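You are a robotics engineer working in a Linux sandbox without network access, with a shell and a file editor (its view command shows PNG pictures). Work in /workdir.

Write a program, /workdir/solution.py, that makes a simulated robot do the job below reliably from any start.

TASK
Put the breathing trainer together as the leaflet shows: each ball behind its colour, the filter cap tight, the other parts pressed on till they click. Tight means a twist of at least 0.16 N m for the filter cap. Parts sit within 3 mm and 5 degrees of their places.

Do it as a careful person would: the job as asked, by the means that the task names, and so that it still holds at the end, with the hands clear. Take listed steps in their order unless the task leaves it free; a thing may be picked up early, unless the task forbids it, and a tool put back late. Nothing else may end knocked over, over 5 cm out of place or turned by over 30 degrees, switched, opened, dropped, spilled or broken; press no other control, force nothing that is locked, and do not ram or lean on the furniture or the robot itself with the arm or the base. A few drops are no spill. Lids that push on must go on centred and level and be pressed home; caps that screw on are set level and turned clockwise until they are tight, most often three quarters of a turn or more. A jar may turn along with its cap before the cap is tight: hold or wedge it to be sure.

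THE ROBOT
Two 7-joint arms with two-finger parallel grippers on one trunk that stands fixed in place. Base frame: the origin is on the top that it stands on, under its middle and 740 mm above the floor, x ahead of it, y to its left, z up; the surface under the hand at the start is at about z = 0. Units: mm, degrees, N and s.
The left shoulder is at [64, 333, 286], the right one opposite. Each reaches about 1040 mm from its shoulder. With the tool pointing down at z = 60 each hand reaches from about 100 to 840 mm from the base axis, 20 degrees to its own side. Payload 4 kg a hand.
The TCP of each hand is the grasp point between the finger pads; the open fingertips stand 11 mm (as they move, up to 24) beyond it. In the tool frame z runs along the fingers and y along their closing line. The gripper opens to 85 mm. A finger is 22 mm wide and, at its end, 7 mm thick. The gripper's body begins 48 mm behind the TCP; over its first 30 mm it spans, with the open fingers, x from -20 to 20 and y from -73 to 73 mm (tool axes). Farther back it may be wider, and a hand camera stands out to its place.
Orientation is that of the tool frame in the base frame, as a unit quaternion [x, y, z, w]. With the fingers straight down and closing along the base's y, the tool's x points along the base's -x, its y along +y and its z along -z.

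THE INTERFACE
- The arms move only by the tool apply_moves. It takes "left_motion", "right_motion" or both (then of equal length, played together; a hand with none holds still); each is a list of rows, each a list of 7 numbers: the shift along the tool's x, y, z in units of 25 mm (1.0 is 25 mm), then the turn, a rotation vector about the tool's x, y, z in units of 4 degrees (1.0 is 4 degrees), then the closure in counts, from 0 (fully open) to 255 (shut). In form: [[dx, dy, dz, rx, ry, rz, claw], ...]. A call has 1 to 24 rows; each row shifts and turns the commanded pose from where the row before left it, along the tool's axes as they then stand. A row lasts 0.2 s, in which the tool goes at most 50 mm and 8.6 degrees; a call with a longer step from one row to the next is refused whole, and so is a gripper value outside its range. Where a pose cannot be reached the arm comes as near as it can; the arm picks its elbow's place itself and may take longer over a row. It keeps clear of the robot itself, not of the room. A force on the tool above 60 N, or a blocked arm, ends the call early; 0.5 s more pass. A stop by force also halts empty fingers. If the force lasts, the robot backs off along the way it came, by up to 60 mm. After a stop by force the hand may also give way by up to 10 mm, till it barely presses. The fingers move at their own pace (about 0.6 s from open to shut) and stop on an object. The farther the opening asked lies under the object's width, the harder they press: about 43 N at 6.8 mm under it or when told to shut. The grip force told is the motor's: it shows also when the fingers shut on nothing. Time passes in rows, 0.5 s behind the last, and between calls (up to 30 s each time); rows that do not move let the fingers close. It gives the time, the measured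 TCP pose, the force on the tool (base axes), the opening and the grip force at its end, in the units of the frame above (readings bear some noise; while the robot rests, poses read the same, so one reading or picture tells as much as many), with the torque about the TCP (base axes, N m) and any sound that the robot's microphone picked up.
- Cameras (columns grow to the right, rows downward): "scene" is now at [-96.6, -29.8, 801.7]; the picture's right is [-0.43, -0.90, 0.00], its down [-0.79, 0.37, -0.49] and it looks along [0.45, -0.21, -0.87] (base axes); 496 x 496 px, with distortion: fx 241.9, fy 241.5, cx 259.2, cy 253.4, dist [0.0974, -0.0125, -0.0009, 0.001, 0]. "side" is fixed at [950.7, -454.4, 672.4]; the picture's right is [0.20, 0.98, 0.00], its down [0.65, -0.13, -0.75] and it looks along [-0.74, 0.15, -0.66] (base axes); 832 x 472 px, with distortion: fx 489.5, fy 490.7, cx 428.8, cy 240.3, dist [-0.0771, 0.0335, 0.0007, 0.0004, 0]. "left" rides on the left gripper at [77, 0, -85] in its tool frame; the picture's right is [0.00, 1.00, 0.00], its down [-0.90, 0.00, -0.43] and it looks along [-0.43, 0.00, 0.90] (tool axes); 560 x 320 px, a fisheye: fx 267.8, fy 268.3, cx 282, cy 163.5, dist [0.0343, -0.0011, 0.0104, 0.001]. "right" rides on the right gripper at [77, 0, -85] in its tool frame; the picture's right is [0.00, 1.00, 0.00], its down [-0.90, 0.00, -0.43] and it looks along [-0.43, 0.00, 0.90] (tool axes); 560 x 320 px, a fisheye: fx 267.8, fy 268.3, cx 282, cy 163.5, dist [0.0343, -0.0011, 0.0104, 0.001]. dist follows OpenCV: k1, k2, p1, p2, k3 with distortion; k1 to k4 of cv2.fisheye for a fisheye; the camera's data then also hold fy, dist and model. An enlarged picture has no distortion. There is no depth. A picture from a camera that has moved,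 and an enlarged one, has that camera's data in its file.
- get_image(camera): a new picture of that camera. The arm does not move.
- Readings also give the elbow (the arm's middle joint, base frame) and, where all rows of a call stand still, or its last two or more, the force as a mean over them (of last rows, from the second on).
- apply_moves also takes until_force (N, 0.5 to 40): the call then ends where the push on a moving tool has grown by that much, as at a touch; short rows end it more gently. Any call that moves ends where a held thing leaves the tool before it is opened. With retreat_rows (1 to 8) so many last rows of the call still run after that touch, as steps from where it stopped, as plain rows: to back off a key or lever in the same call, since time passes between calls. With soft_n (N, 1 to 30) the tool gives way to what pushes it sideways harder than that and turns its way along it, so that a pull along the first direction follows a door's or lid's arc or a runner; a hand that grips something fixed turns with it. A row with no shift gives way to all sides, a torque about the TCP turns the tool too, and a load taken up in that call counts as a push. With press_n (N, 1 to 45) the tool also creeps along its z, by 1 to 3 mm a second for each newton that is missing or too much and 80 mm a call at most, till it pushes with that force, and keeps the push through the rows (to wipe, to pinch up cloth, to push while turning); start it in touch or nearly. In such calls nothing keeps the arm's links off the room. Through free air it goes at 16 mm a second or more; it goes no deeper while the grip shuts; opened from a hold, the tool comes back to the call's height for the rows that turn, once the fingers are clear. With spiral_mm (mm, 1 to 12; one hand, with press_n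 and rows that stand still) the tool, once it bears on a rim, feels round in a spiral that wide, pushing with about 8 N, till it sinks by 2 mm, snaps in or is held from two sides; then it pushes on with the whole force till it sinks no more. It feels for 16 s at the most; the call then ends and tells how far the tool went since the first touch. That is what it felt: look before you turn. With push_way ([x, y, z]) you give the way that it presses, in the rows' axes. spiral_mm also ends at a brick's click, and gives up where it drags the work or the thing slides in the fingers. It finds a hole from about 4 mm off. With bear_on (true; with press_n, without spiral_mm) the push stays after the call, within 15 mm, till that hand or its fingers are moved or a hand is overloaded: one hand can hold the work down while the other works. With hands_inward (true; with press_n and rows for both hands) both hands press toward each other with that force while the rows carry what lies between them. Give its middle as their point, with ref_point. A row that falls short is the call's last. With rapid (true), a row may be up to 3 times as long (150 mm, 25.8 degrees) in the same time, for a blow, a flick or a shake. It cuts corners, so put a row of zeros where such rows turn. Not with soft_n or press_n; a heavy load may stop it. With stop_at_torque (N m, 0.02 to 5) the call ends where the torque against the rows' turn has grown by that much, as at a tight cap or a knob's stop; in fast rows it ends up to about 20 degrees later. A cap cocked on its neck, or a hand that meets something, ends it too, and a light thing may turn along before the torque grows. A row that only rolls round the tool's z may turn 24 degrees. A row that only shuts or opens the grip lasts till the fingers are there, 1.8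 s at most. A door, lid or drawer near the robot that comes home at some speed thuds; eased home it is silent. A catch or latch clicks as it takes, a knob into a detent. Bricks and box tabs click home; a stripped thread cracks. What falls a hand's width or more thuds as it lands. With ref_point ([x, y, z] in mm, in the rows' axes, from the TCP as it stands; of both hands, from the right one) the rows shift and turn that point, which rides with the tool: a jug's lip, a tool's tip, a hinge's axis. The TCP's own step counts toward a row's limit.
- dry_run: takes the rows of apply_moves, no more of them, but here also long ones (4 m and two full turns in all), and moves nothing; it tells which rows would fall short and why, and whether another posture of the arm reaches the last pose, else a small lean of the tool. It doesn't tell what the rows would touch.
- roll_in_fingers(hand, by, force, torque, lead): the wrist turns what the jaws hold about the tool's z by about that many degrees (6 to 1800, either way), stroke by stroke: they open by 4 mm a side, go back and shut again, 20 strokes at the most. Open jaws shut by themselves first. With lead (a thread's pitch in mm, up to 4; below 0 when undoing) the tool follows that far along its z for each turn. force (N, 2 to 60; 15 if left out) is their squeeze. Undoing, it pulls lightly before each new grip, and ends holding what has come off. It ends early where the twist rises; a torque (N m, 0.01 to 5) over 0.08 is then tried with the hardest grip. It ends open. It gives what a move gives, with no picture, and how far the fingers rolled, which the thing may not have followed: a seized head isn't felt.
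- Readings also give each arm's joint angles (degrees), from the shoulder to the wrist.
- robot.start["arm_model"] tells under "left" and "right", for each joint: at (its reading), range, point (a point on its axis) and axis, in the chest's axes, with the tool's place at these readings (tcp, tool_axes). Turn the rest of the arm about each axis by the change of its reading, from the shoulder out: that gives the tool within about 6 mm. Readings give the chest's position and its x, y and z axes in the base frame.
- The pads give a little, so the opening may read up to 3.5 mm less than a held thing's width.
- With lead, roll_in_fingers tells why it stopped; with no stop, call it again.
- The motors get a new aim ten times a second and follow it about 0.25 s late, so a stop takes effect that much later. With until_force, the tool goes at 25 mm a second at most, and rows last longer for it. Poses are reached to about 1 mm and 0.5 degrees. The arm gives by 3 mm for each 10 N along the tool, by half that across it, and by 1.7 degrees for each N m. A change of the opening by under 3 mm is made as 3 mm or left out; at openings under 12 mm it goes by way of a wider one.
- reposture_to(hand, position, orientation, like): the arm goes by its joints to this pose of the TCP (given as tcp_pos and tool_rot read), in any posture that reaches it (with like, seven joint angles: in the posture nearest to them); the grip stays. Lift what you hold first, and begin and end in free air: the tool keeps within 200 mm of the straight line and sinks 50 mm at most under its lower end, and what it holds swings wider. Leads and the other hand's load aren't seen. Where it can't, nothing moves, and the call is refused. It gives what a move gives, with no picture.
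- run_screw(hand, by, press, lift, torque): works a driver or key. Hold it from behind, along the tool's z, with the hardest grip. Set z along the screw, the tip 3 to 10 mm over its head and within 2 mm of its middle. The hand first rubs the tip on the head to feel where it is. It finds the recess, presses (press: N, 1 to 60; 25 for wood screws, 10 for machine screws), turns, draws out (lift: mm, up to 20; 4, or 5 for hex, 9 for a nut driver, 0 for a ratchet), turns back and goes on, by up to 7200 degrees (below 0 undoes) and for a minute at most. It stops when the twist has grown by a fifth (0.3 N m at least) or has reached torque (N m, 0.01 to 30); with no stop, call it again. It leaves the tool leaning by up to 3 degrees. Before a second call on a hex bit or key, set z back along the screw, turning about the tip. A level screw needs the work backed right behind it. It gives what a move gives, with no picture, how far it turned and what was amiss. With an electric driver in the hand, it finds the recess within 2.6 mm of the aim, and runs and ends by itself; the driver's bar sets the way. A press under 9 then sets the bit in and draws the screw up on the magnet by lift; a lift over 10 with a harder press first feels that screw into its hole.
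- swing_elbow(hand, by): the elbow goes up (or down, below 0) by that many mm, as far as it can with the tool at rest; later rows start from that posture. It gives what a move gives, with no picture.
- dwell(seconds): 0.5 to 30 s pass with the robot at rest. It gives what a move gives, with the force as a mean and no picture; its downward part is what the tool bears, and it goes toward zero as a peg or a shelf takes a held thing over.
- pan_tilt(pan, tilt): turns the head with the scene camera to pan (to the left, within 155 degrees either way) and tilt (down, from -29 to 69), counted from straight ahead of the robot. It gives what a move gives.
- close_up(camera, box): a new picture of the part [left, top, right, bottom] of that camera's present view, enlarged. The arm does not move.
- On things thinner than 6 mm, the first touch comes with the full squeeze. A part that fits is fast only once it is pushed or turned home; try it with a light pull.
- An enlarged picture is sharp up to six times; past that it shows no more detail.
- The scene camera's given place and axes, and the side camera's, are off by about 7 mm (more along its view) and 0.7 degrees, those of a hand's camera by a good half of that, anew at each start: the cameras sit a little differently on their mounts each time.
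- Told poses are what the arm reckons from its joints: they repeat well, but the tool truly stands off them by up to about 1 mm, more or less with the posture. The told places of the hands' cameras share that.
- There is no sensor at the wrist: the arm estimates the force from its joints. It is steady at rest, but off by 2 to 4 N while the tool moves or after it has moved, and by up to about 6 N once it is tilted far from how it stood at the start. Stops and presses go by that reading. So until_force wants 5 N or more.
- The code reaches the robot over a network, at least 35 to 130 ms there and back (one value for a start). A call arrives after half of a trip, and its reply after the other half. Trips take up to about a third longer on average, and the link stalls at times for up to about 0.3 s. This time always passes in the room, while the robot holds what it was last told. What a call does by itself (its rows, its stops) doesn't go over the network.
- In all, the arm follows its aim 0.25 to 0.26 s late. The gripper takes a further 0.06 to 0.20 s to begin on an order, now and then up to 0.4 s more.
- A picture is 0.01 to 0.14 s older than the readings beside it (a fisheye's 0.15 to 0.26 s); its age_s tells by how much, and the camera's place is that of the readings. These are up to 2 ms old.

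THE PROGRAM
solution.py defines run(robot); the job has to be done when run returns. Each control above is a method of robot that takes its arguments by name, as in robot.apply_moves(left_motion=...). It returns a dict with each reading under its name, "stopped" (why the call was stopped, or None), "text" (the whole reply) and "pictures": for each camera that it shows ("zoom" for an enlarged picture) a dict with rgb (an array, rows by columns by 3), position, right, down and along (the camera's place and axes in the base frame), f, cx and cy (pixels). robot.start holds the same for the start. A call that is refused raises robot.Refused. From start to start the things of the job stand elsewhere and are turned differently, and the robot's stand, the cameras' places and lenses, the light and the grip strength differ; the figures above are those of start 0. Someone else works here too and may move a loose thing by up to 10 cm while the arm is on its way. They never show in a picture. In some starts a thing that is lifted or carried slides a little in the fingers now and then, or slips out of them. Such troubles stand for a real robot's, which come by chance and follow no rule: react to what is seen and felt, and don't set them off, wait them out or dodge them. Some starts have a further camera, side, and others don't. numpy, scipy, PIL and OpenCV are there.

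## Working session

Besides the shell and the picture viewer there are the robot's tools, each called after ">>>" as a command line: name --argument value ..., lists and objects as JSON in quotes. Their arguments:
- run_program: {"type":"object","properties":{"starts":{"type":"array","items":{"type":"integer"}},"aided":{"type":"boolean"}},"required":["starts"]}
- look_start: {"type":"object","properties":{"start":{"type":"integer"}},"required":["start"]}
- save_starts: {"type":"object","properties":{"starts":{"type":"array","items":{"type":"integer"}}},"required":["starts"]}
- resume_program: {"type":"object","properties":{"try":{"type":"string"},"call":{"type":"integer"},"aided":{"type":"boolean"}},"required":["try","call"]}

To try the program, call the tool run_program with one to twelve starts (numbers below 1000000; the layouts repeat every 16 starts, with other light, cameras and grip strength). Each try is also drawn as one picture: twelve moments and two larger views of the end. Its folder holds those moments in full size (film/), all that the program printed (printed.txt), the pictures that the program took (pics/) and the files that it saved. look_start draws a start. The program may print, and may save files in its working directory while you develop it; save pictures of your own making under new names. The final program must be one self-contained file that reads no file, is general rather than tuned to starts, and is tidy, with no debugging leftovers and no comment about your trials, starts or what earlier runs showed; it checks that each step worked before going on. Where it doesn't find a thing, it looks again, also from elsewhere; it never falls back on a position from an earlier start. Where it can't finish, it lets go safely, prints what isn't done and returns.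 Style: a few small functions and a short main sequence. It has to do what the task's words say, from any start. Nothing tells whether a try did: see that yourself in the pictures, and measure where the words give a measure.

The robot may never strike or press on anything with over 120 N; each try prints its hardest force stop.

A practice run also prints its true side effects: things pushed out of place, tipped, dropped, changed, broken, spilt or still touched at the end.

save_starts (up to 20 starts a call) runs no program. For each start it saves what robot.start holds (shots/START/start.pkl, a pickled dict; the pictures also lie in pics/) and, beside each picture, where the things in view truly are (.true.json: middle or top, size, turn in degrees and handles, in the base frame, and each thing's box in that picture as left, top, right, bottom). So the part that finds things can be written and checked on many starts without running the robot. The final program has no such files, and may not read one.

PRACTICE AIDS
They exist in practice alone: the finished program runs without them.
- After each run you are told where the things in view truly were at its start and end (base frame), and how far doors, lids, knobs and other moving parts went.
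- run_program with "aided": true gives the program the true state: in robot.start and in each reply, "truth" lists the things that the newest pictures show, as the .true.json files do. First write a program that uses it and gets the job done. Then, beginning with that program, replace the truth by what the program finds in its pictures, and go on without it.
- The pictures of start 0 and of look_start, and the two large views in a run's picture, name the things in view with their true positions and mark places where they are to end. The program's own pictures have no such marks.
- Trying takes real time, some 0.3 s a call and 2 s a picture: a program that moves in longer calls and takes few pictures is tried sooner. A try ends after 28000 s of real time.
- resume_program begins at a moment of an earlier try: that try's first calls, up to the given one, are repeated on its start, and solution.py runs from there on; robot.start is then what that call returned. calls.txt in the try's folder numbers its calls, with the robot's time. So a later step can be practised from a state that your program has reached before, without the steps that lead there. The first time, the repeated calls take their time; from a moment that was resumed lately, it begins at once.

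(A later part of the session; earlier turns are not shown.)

>>> run_program --starts '[304,305,306,307,308,309,310,311,312,313,314,315]'

```text
start 304: the program ran to its end; ended at 755 s after 402 calls; force stops 0; side effects: none; picture: runs/050_start304/film.png
truly, at the start (base frame, mm): trainer base middle [254.0, -342.0, 17.0], turned -25.0 degrees; red ball middle [111.0, -237.0, 22.0], turned 55.0 degrees; yellow ball middle [30.0, -180.0, 22.0], turned 55.0 degrees; green ball middle [70.0, -208.0, 22.0], turned 55.0 degrees; air filter middle [329.0, -470.0, 12.0], turned 31.0 degrees; clear tube middle [317.0, -157.0, 53.0], turned -48.0 degrees; clear tube middle [126.0, -142.0, 53.0], turned -16.0 degrees; clear tube middle [13.0, -101.0, 53.0], turned -80.0 degrees; air pipe middle [472.0, -464.0, 53.0], turned -66.0 degrees; top bridge middle [555.0, -392.0, 11.0], turned -32.0 degrees; filter cap middle [413.0, -536.0, 22.0], turned 61.0 degrees; ribbed connector middle [580.0, -536.0, 25.0], turned -67.0 degrees; mouthpiece middle [381.0, -413.0, 17.0], turned -43.0 degrees; dust cap middle [419.0, -652.0, 8.0], turned -79.0 degrees; leaflet middle [561.0, -161.0, 133.0], turned -47.0 degrees; ball rest middle [70.0, -208.0, 6.0], turned -35.0 degrees
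truly, at the end (base frame, mm): trainer base middle [248.0, -349.0, 17.0], turned -21.0 degrees; red ball middle [203.0, -305.0, 43.0], turned 3.0 degrees; yellow ball middle [241.0, -319.0, 43.0], turned -85.0 degrees; green ball middle [282.0, -333.0, 43.0], turned 2.0 degrees; air filter middle [292.0, -395.0, 36.0], turned 51.0 degrees; clear tube middle [203.0, -304.0, 73.0], turned -62.0 degrees; clear tube middle [242.0, -319.0, 73.0], turned -97.0 degrees; clear tube middle [281.0, -334.0, 73.0], turned 22.0 degrees; air pipe middle [315.0, -346.0, 73.0], turned -96.0 degrees; top bridge middle [257.0, -324.0, 128.0], turned -21.0 degrees; filter cap middle [292.0, -394.0, 42.0], turned 120.0 degrees; ribbed connector middle [292.0, -394.0, 77.0], turned -138.0 degrees; mouthpiece middle [292.0, -395.0, 109.0], turned 6.0 degrees; dust cap middle [292.0, -395.0, 123.0], turned -100.0 degrees; leaflet middle [561.0, -161.0, 133.0], turned -47.0 degrees; ball rest middle [71.0, -208.0, 6.0], turned -35.0 degrees

start 305: the program ran to its end; ended at 637 s after 366 calls; force stops 0; side effects: none; picture: runs/050_start305/film.png
truly, at the start (base frame, mm): trainer base middle [285.0, -311.0, 17.0], turned -32.0 degrees; red ball middle [148.0, -245.0, 22.0], turned 64.0 degrees; yellow ball middle [58.0, -202.0, 22.0], turned 64.0 degrees; green ball middle [103.0, -223.0, 22.0], turned 64.0 degrees; air filter middle [350.0, -490.0, 12.0], turned 46.0 degrees; clear tube middle [164.0, -145.0, 53.0], turned -23.0 degrees; clear tube middle [210.0, -110.0, 53.0], turned -55.0 degrees; clear tube middle [232.0, -12.0, 53.0], turned -75.0 degrees; air pipe middle [401.0, -279.0, 53.0], turned -45.0 degrees; top bridge middle [553.0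, -469.0, 11.0], turned -63.0 degrees; filter cap middle [413.0, -419.0, 22.0], turned 66.0 degrees; ribbed connector middle [448.0, -571.0, 25.0], turned -76.0 degrees; mouthpiece middle [185.0, -473.0, 17.0], turned -46.0 degrees; dust cap middle [311.0, -617.0, 8.0], turned -76.0 degrees; leaflet middle [550.0, -197.0, 133.0], turned -40.0 degrees
truly, at the end (base frame, mm): trainer base middle [279.0, -317.0, 17.0], turned -26.0 degrees; red ball middle [239.0, -268.0, 43.0], turned -13.0 degrees; yellow ball middle [277.0, -286.0, 43.0], turned -62.0 degrees; green ball middle [315.0, -305.0, 43.0], turned -62.0 degrees; air filter middle [320.0, -367.0, 35.0], turned 70.0 degrees; clear tube middle [238.0, -268.0, 73.0], turned -56.0 degrees; clear tube middle [276.0, -286.0, 73.0], turned -141.0 degrees; clear tube middle [314.0, -305.0, 73.0], turned -141.0 degrees; air pipe middle [346.0, -321.0, 73.0], turned -62.0 degrees; top bridge middle [290.0, -293.0, 128.0], turned -26.0 degrees; filter cap middle [319.0, -367.0, 42.0], turned 70.0 degrees; ribbed connector middle [319.0, -367.0, 77.0], turned -35.0 degrees; mouthpiece middle [319.0, -367.0, 109.0], turned 68.0 degrees; dust cap middle [319.0, -367.0, 123.0], turned 1.0 degrees; leaflet middle [550.0, -197.0, 133.0], turned -40.0 degrees; ball rest middle [102.0, -223.0, 6.0], turned -26.0 degrees

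start 306: the program ran to its end; ended at 762 s after 401 calls; force stops 0; side effects: none; picture: runs/050_start306/film.png
truly, at the start (base frame, mm): trainer base middle [306.0, -320.0, 17.0], turned -39.0 degrees; red ball middle [171.0, -233.0, 22.0], turned 32.0 degrees; yellow ball middle [118.0, -148.0, 22.0], turned 32.0 degrees; green ball middle [145.0, -191.0, 22.0], turned 32.0 degrees; air filter middle [376.0, -437.0, 12.0], turned 75.0 degrees; clear tube middle [250.0, -143.0, 53.0], turned -41.0 degrees; clear tube middle [175.0, -91.0, 53.0], turned -50.0 degrees; clear tube middle [90.0, -43.0, 53.0], turned -49.0 degrees; air pipe middle [420.0, -396.0, 53.0], turned -71.0 degrees; top bridge middle [574.0, -479.0, 11.0], turned -40.0 degrees; filter cap middle [464.0, -506.0, 22.0], turned 12.0 degrees; ribbed connector middle [557.0, -556.0, 25.0], turned -30.0 degrees; mouthpiece middle [336.0, -553.0, 17.0], turned -49.0 degrees; dust cap middle [446.0, -614.0, 8.0], turned -42.0 degrees; leaflet middle [518.0, -114.0, 133.0], turned -31.0 degrees
truly, at the end (base frame, mm): trainer base middle [302.0, -322.0, 17.0], turned -38.0 degrees; red ball middle [270.0, -266.0, 43.0], turned -5.0 degrees; yellow ball middle [304.0, -292.0, 43.0], turned -34.0 degrees; green ball middle [337.0, -317.0, 43.0], turned -65.0 degrees; air filter middle [331.0, -380.0, 36.0], turned 160.0 degrees; clear tube middle [271.0, -267.0, 73.0], turned -51.0 degrees; clear tube middle [305.0, -292.0, 73.0], turned -98.0 degrees; clear tube middle [338.0, -318.0, 73.0], turned -49.0 degrees; air pipe middle [367.0, -340.0, 73.0], turned -99.0 degrees; top bridge middle [317.0, -302.0, 128.0], turned -37.0 degrees; filter cap middle [331.0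, -379.0, 42.0], turned 24.0 degrees; ribbed connector middle [331.0, -379.0, 77.0], turned -8.0 degrees; mouthpiece middle [331.0, -379.0, 110.0], turned 24.0 degrees; dust cap middle [331.0, -379.0, 123.0], turned 11.0 degrees; leaflet middle [518.0, -114.0, 133.0], turned -31.0 degrees; ball rest middle [145.0, -191.0, 6.0], turned -58.0 degrees

start 307: the program ran to its end; ended at 790 s after 416 calls; force stops 0; side effects: none; picture: runs/050_start307/film.png
truly, at the start (base frame, mm): trainer base middle [325.0, -299.0, 17.0], turned -15.0 degrees; red ball middle [47.0, -212.0, 22.0], turned 9.0 degrees; yellow ball middle [31.0, -113.0, 22.0], turned 9.0 degrees; green ball middle [39.0, -162.0, 22.0], turned 9.0 degrees; air filter middle [281.0, -527.0, 12.0], turned 31.0 degrees; clear tube middle [169.0, -261.0, 53.0], turned -35.0 degrees; clear tube middle [221.0, -149.0, 53.0], turned -78.0 degrees; clear tube middle [113.0, -43.0, 53.0], turned -39.0 degrees; air pipe middle [453.0, -399.0, 53.0], turned -29.0 degrees; top bridge middle [562.0, -559.0, 11.0], turned -39.0 degrees; filter cap middle [443.0, -552.0, 22.0], turned 48.0 degrees; ribbed connector middle [392.0, -674.0, 25.0], turned -62.0 degrees; mouthpiece middle [352.0, -558.0, 17.0], turned -59.0 degrees; dust cap middle [386.0, -502.0, 8.0], turned -32.0 degrees; leaflet middle [523.0, -168.0, 133.0], turned -49.0 degrees
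truly, at the end (base frame, mm): trainer base middle [334.0, -293.0, 17.0], turned -20.0 degrees; red ball middle [288.0, -248.0, 43.0], turned -108.0 degrees; yellow ball middle [328.0, -264.0, 43.0], turned -12.0 degrees; green ball middle [367.0, -278.0, 43.0], turned -81.0 degrees; air filter middle [379.0, -339.0, 35.0], turned 76.0 degrees; clear tube middle [289.0, -248.0, 73.0], turned -50.0 degrees; clear tube middle [328.0, -263.0, 73.0], turned -151.0 degrees; clear tube middle [368.0, -277.0, 73.0], turned -29.0 degrees; air pipe middle [402.0, -290.0, 73.0], turned -9.0 degrees; top bridge middle [343.0, -268.0, 128.0], turned -20.0 degrees; filter cap middle [379.0, -338.0, 42.0], turned -11.0 degrees; ribbed connector middle [379.0, -338.0, 77.0], turned 87.0 degrees; mouthpiece middle [380.0, -338.0, 109.0], turned -40.0 degrees; dust cap middle [380.0, -338.0, 123.0], turned 28.0 degrees; leaflet middle [523.0, -168.0, 133.0], turned -49.0 degrees

start 308: the program ran to its end; ended at 777 s after 445 calls; force stops 0; side effects: none; picture: runs/050_start308/film.png
truly, at the start (base frame, mm): trainer base middle [230.0, 303.0, 17.0], turned -158.0 degrees; red ball middle [349.0, 496.0, 22.0], turned -65.0 degrees; yellow ball middle [439.0, 538.0, 22.0], turned -65.0 degrees; green ball middle [394.0, 517.0, 22.0], turned -65.0 degrees; air filter middle [125.0, 165.0, 12.0], turned -52.0 degrees; clear tube middle [362.0, 372.0, 53.0], turned -139.0 degrees; clear tube middle [312.0, 428.0, 53.0], turned -125.0 degrees; clear tube middle [550.0, 545.0, 53.0], turned -131.0 degrees; air pipe middle [169.0, 118.0, 53.0], turned -149.0 degrees; top bridge middle [234.0, 81.0, 11.0], turned -125.0 degrees; filter cap middle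 [46.0, 178.0, 22.0], turned -59.0 degrees; ribbed connector middle [95.0, 128.0, 25.0], turned -105.0 degrees; mouthpiece middle [92.0, 245.0, 17.0], turned -108.0 degrees; dust cap middle [-41.0, 221.0, 8.0], turned -171.0 degrees; leaflet middle [472.0, 63.0, 133.0], turned -128.0 degrees; ball rest middle [394.0, 517.0, 6.0], turned -155.0 degrees
truly, at the end (base frame, mm): trainer base middle [231.0, 296.0, 17.0], turned -160.0 degrees; red ball middle [295.0, 292.0, 43.0], turned -92.0 degrees; yellow ball middle [255.0, 277.0, 43.0], turned -114.0 degrees; green ball middle [215.0, 262.0, 43.0], turned -103.0 degrees; air filter middle [167.0, 302.0, 35.0], turned 78.0 degrees; clear tube middle [294.0, 292.0, 73.0], turned 144.0 degrees; clear tube middle [255.0, 278.0, 73.0], turned -134.0 degrees; clear tube middle [216.0, 263.0, 73.0], turned 140.0 degrees; air pipe middle [182.0, 251.0, 73.0], turned -91.0 degrees; top bridge middle [240.0, 272.0, 128.0], turned -160.0 degrees; filter cap middle [167.0, 302.0, 42.0], turned -22.0 degrees; ribbed connector middle [167.0, 302.0, 77.0], turned -34.0 degrees; mouthpiece middle [167.0, 302.0, 109.0], turned -97.0 degrees; dust cap middle [167.0, 302.0, 122.0], turned -81.0 degrees; ball rest middle [394.0, 517.0, 6.0], turned -155.0 degrees; leaflet middle [472.0, 63.0, 133.0], turned -128.0 degrees

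start 309: the program ran to its end; ended at 834 s after 437 calls; force stops 0; side effects: none; picture: runs/050_start309/film.png
truly, at the start (base frame, mm): trainer base middle [268.0, -362.0, 17.0], turned -36.0 degrees; red ball middle [178.0, -211.0, 22.0], turned 51.0 degrees; yellow ball middle [100.0, -148.0, 22.0], turned 51.0 degrees; green ball middle [139.0, -179.0, 22.0], turned 51.0 degrees; air filter middle [362.0, -462.0, 12.0], turned 63.0 degrees; clear tube middle [275.0, -181.0, 53.0], turned -65.0 degrees; clear tube middle [215.0, -83.0, 53.0], turned -56.0 degrees; clear tube middle [62.0, -77.0, 53.0], turned -16.0 degrees; air pipe middle [462.0, -459.0, 53.0], turned -68.0 degrees; top bridge middle [617.0, -426.0, 11.0], turned -32.0 degrees; filter cap middle [449.0, -530.0, 22.0], turned 32.0 degrees; ribbed connector middle [307.0, -584.0, 25.0], turned -23.0 degrees; mouthpiece middle [342.0, -534.0, 17.0], turned -45.0 degrees; dust cap middle [393.0, -638.0, 8.0], turned -70.0 degrees; leaflet middle [441.0, -68.0, 133.0], turned -35.0 degrees; ball rest middle [139.0, -179.0, 6.0], turned -39.0 degrees
truly, at the end (base frame, mm): trainer base middle [267.0, -365.0, 17.0], turned -35.0 degrees; red ball middle [234.0, -310.0, 43.0], turned -24.0 degrees; yellow ball middle [269.0, -335.0, 43.0], turned -26.0 degrees; green ball middle [302.0, -359.0, 43.0], turned -49.0 degrees; air filter middle [298.0, -421.0, 35.0], turned 87.0 degrees; clear tube middle [235.0, -310.0, 73.0], turned -92.0 degrees; clear tube middle [269.0, -334.0, 73.0], turned -167.0 degrees; clear tube middle [303.0, -359.0, 73.0], turned -136.0 degrees; air pipe middle [332.0, -380.0, 73.0], turned -25.0 degrees; top bridge middle [282.0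, -344.0, 128.0], turned -35.0 degrees; filter cap middle [298.0, -420.0, 42.0], turned 66.0 degrees; ribbed connector middle [298.0, -421.0, 77.0], turned -19.0 degrees; mouthpiece middle [299.0, -421.0, 109.0], turned 118.0 degrees; dust cap middle [299.0, -421.0, 123.0], turned -15.0 degrees; ball rest middle [140.0, -180.0, 6.0], turned -39.0 degrees; leaflet middle [441.0, -68.0, 133.0], turned -35.0 degrees

start 310: the program ran to its end; ended at 773 s after 427 calls; force stops 0; side effects: none; picture: runs/050_start310/film.png
truly, at the start (base frame, mm): trainer base middle [260.0, -265.0, 17.0], turned -84.0 degrees; red ball middle [2.0, -225.0, 22.0], turned 8.0 degrees; yellow ball middle [-12.0, -126.0, 22.0], turned 8.0 degrees; green ball middle [-5.0, -175.0, 22.0], turned 8.0 degrees; air filter middle [412.0, -352.0, 12.0], turned 49.0 degrees; clear tube middle [157.0, -175.0, 53.0], turned -30.0 degrees; clear tube middle [87.0, -119.0, 53.0], turned -22.0 degrees; clear tube middle [228.0, -49.0, 53.0], turned -52.0 degrees; air pipe middle [431.0, -415.0, 53.0], turned -31.0 degrees; top bridge middle [567.0, -427.0, 11.0], turned -49.0 degrees; filter cap middle [380.0, -510.0, 22.0], turned 71.0 degrees; ribbed connector middle [543.0, -496.0, 25.0], turned -80.0 degrees; mouthpiece middle [285.0, -468.0, 17.0], turned -17.0 degrees; dust cap middle [437.0, -600.0, 8.0], turned -73.0 degrees; leaflet middle [505.0, -148.0, 133.0], turned -48.0 degrees
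truly, at the end (base frame, mm): trainer base middle [256.0, -266.0, 17.0], turned -79.0 degrees; red ball middle [271.0, -203.0, 43.0], turned -40.0 degrees; yellow ball middle [279.0, -244.0, 43.0], turned -81.0 degrees; green ball middle [288.0, -286.0, 43.0], turned 132.0 degrees; air filter middle [240.0, -328.0, 35.0], turned 10.0 degrees; clear tube middle [271.0, -204.0, 73.0], turned -74.0 degrees; clear tube middle [287.0, -286.0, 73.0], turned -152.0 degrees; clear tube middle [279.0, -245.0, 73.0], turned -82.0 degrees; air pipe middle [293.0, -322.0, 73.0], turned 50.0 degrees; top bridge middle [282.0, -261.0, 128.0], turned -79.0 degrees; filter cap middle [240.0, -328.0, 42.0], turned 132.0 degrees; ribbed connector middle [240.0, -328.0, 77.0], turned -58.0 degrees; mouthpiece middle [240.0, -328.0, 109.0], turned 23.0 degrees; dust cap middle [240.0, -328.0, 123.0], turned -33.0 degrees; leaflet middle [505.0, -148.0, 133.0], turned -48.0 degrees; ball rest middle [-5.0, -175.0, 6.0], turned -82.0 degrees

start 311: the program ran to its end; ended at 659 s after 366 calls; force stops 0; side effects: none; picture: runs/050_start311/film.png
truly, at the start (base frame, mm): trainer base middle [252.0, -298.0, 17.0], turned -23.0 degrees; red ball middle [119.0, -209.0, 22.0], turned 41.0 degrees; yellow ball middle [54.0, -133.0, 22.0], turned 41.0 degrees; green ball middle [87.0, -171.0, 22.0], turned 41.0 degrees; air filter middle [273.0, -469.0, 12.0], turned 61.0 degrees; clear tube middle [228.0, -110.0, 53.0], turned -54.0 degrees; clear tube middle [140.0, -114.0, 53.0], turned -15.0 degrees; clear tube middle [144.0, 20.0, 53.0], turned -8.0 degrees; air pipe middle [449.0, -387.0, 53.0], turned -45.0 degrees; top bridge middle [543.0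, -495.0, 11.0], turned -27.0 degrees; filter cap middle [379.0, -383.0, 22.0], turned 35.0 degrees; ribbed connector middle [417.0, -440.0, 25.0], turned -68.0 degrees; mouthpiece middle [303.0, -554.0, 17.0], turned -20.0 degrees; dust cap middle [234.0, -545.0, 8.0], turned -41.0 degrees; leaflet middle [432.0, -123.0, 133.0], turned -45.0 degrees
truly, at the end (base frame, mm): trainer base middle [256.0, -300.0, 17.0], turned -24.0 degrees; red ball middle [214.0, -252.0, 43.0], turned -4.0 degrees; yellow ball middle [252.0, -268.0, 43.0], turned 7.0 degrees; green ball middle [291.0, -287.0, 43.0], turned 46.0 degrees; air filter middle [298.0, -348.0, 35.0], turned 87.0 degrees; clear tube middle [213.0, -252.0, 73.0], turned -108.0 degrees; clear tube middle [252.0, -269.0, 73.0], turned -118.0 degrees; clear tube middle [290.0, -286.0, 73.0], turned -62.0 degrees; air pipe middle [323.0, -301.0, 73.0], turned -128.0 degrees; top bridge middle [266.0, -276.0, 128.0], turned -24.0 degrees; filter cap middle [298.0, -348.0, 42.0], turned 72.0 degrees; ribbed connector middle [298.0, -348.0, 77.0], turned 18.0 degrees; mouthpiece middle [298.0, -348.0, 109.0], turned 46.0 degrees; dust cap middle [298.0, -348.0, 123.0], turned 35.0 degrees; leaflet middle [432.0, -123.0, 133.0], turned -45.0 degrees; ball rest middle [87.0, -172.0, 6.0], turned -49.0 degrees

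start 312: the program ran to its end; ended at 644 s after 364 calls; force stops 0; side effects: none; picture: runs/050_start312/film.png
truly, at the start (base frame, mm): trainer base middle [287.0, -320.0, 17.0], turned -10.0 degrees; red ball middle [40.0, -212.0, 22.0], turned 36.0 degrees; yellow ball middle [-19.0, -131.0, 22.0], turned 36.0 degrees; green ball middle [10.0, -172.0, 22.0], turned 36.0 degrees; air filter middle [377.0, -416.0, 12.0], turned 70.0 degrees; clear tube middle [111.0, -158.0, 53.0], turned -70.0 degrees; clear tube middle [229.0, -135.0, 53.0], turned -70.0 degrees; clear tube middle [71.0, -52.0, 53.0], turned -57.0 degrees; air pipe middle [385.0, -233.0, 53.0], turned -62.0 degrees; top bridge middle [527.0, -458.0, 11.0], turned -71.0 degrees; filter cap middle [400.0, -490.0, 22.0], turned 60.0 degrees; ribbed connector middle [434.0, -571.0, 25.0], turned -26.0 degrees; mouthpiece middle [239.0, -498.0, 17.0], turned -33.0 degrees; dust cap middle [357.0, -567.0, 8.0], turned -61.0 degrees; leaflet middle [539.0, -158.0, 133.0], turned -54.0 degrees
truly, at the end (base frame, mm): trainer base middle [287.0, -321.0, 17.0], turned -9.0 degrees; red ball middle [235.0, -286.0, 43.0], turned -43.0 degrees; yellow ball middle [277.0, -293.0, 43.0], turned -102.0 degrees; green ball middle [317.0, -298.0, 43.0], turned -42.0 degrees; air filter middle [341.0, -357.0, 36.0], turned 100.0 degrees; clear tube middle [276.0, -293.0, 73.0], turned -148.0 degrees; clear tube middle [234.0, -286.0, 73.0], turned -109.0 degrees; clear tube middle [317.0, -299.0, 73.0], turned 4.0 degrees; air pipe middle [353.0, -305.0, 73.0], turned -83.0 degrees; top bridge middle [291.0, -295.0, 128.0], turned -9.0 degrees; filter cap middle [341.0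, -357.0, 42.0], turned 82.0 degrees; ribbed connector middle [341.0, -357.0, 77.0], turned 66.0 degrees; mouthpiece middle [341.0, -357.0, 110.0], turned -82.0 degrees; dust cap middle [341.0, -357.0, 123.0], turned -70.0 degrees; leaflet middle [539.0, -158.0, 133.0], turned -54.0 degrees

start 313: the program ran to its end; ended at 739 s after 383 calls; force stops 0; side effects: none; picture: runs/050_start313/film.png
truly, at the start (base frame, mm): trainer base middle [286.0, -295.0, 17.0], turned -18.0 degrees; red ball middle [144.0, -186.0, 22.0], turned 38.0 degrees; yellow ball middle [82.0, -108.0, 22.0], turned 38.0 degrees; green ball middle [113.0, -147.0, 22.0], turned 38.0 degrees; air filter middle [320.0, -446.0, 12.0], turned 39.0 degrees; clear tube middle [223.0, -158.0, 53.0], turned -47.0 degrees; clear tube middle [166.0, -99.0, 53.0], turned -21.0 degrees; clear tube middle [15.0, -88.0, 53.0], turned -37.0 degrees; air pipe middle [412.0, -373.0, 53.0], turned -77.0 degrees; top bridge middle [561.0, -431.0, 11.0], turned -18.0 degrees; filter cap middle [261.0, -485.0, 22.0], turned 14.0 degrees; ribbed connector middle [457.0, -580.0, 25.0], turned -61.0 degrees; mouthpiece middle [409.0, -459.0, 17.0], turned -60.0 degrees; dust cap middle [341.0, -547.0, 8.0], turned -75.0 degrees; leaflet middle [369.0, -46.0, 133.0], turned -37.0 degrees
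truly, at the end (base frame, mm): trainer base middle [287.0, -300.0, 17.0], turned -20.0 degrees; red ball middle [242.0, -255.0, 43.0], turned -3.0 degrees; yellow ball middle [281.0, -269.0, 43.0], turned -10.0 degrees; green ball middle [321.0, -283.0, 43.0], turned -18.0 degrees; air filter middle [332.0, -346.0, 35.0], turned 59.0 degrees; clear tube middle [241.0, -255.0, 73.0], turned -47.0 degrees; clear tube middle [281.0, -270.0, 73.0], turned -131.0 degrees; clear tube middle [320.0, -284.0, 73.0], turned 63.0 degrees; air pipe middle [354.0, -297.0, 73.0], turned -77.0 degrees; top bridge middle [296.0, -275.0, 128.0], turned -20.0 degrees; filter cap middle [332.0, -345.0, 42.0], turned 56.0 degrees; ribbed connector middle [332.0, -345.0, 77.0], turned 49.0 degrees; mouthpiece middle [332.0, -345.0, 109.0], turned 100.0 degrees; dust cap middle [332.0, -345.0, 123.0], turned -5.0 degrees; leaflet middle [369.0, -46.0, 133.0], turned -37.0 degrees; ball rest middle [113.0, -147.0, 6.0], turned -52.0 degrees

start 314: the program ran to its end; ended at 847 s after 464 calls; force stops 0; side effects: none; picture: runs/050_start314/film.png
truly, at the start (base frame, mm): trainer base middle [250.0, -280.0, 17.0], turned -71.0 degrees; red ball middle [56.0, -211.0, 22.0], turned 37.0 degrees; yellow ball middle [-4.0, -131.0, 22.0], turned 37.0 degrees; green ball middle [26.0, -171.0, 22.0], turned 37.0 degrees; air filter middle [295.0, -486.0, 12.0], turned 24.0 degrees; clear tube middle [194.0, -101.0, 53.0], turned -29.0 degrees; clear tube middle [147.0, -164.0, 53.0], turned -62.0 degrees; clear tube middle [120.0, 11.0, 53.0], turned -74.0 degrees; air pipe middle [385.0, -357.0, 53.0], turned -69.0 degrees; top bridge middle [587.0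, -443.0, 11.0], turned -5.0 degrees; filter cap middle [440.0, -460.0, 22.0], turned 57.0 degrees; ribbed connector middle [454.0, -382.0, 25.0], turned -39.0 degrees; mouthpiece middle [226.0, -532.0, 17.0], turned -45.0 degrees; dust cap middle [331.0, -640.0, 8.0], turned -44.0 degrees; leaflet middle [393.0, -83.0, 133.0], turned -44.0 degrees
truly, at the end (base frame, mm): trainer base middle [245.0, -282.0, 17.0], turned -68.0 degrees; red ball middle [248.0, -219.0, 43.0], turned 18.0 degrees; yellow ball middle [264.0, -258.0, 43.0], turned -142.0 degrees; green ball middle [279.0, -297.0, 43.0], turned -151.0 degrees; air filter middle [241.0, -346.0, 35.0], turned 148.0 degrees; clear tube middle [264.0, -258.0, 73.0], turned -137.0 degrees; clear tube middle [248.0, -219.0, 73.0], turned -92.0 degrees; clear tube middle [279.0, -297.0, 73.0], turned -132.0 degrees; air pipe middle [293.0, -330.0, 73.0], turned -141.0 degrees; top bridge middle [270.0, -273.0, 128.0], turned -68.0 degrees; filter cap middle [242.0, -346.0, 42.0], turned 99.0 degrees; ribbed connector middle [242.0, -346.0, 77.0], turned -7.0 degrees; mouthpiece middle [242.0, -346.0, 109.0], turned 28.0 degrees; dust cap middle [242.0, -346.0, 123.0], turned -1.0 degrees; leaflet middle [393.0, -83.0, 133.0], turned -44.0 degrees; ball rest middle [26.0, -170.0, 6.0], turned -53.0 degrees

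start 315: the program ran to its end; ended at 647 s after 369 calls; force stops 0; side effects: none; picture: runs/050_start315/film.png
truly, at the start (base frame, mm): trainer base middle [334.0, -359.0, 17.0], turned -47.0 degrees; red ball middle [93.0, -186.0, 22.0], turned 34.0 degrees; yellow ball middle [37.0, -103.0, 22.0], turned 34.0 degrees; green ball middle [65.0, -144.0, 22.0], turned 34.0 degrees; air filter middle [264.0, -431.0, 12.0], turned 25.0 degrees; clear tube middle [159.0, -280.0, 53.0], turned -60.0 degrees; clear tube middle [265.0, -169.0, 53.0], turned -72.0 degrees; clear tube middle [170.0, -25.0, 53.0], turned -29.0 degrees; air pipe middle [398.0, -304.0, 53.0], turned -61.0 degrees; top bridge middle [585.0, -513.0, 11.0], turned -15.0 degrees; filter cap middle [449.0, -438.0, 22.0], turned 7.0 degrees; ribbed connector middle [317.0, -592.0, 25.0], turned -55.0 degrees; mouthpiece middle [252.0, -521.0, 17.0], turned -64.0 degrees; dust cap middle [440.0, -517.0, 8.0], turned -26.0 degrees; leaflet middle [536.0, -121.0, 133.0], turned -36.0 degrees; ball rest middle [65.0, -144.0, 6.0], turned -56.0 degrees
truly, at the end (base frame, mm): trainer base middle [334.0, -363.0, 17.0], turned -46.0 degrees; red ball middle [312.0, -303.0, 43.0], turned -80.0 degrees; yellow ball middle [340.0, -334.0, 43.0], turned -13.0 degrees; green ball middle [370.0, -364.0, 43.0], turned -15.0 degrees; air filter middle [354.0, -424.0, 35.0], turned 39.0 degrees; clear tube middle [312.0, -304.0, 73.0], turned -65.0 degrees; clear tube middle [341.0, -334.0, 73.0], turned 172.0 degrees; clear tube middle [370.0, -364.0, 73.0], turned -35.0 degrees; air pipe middle [395.0, -390.0, 73.0], turned -148.0 degrees; top bridge middle [352.0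, -345.0, 128.0], turned -46.0 degrees; filter cap middle [354.0, -424.0, 42.0], turned 1.0 degrees; ribbed connector middle [354.0, -424.0, 77.0], turned 40.0 degrees; mouthpiece middle [354.0, -424.0, 109.0], turned 30.0 degrees; dust cap middle [354.0, -424.0, 123.0], turned 8.0 degrees; leaflet middle [536.0, -121.0, 133.0], turned -36.0 degrees
```

```bash
cd /workdir && cmp solution.py bak50/solution.py && wc -l solution.py && ls runs | tail -15
```

```text
1185 solution.py
049_start173
049_start174
049_start180
050_start304
050_start305
050_start306
050_start307
050_start308
050_start309
050_start310
050_start311
050_start312
050_start313
050_start314
050_start315
```

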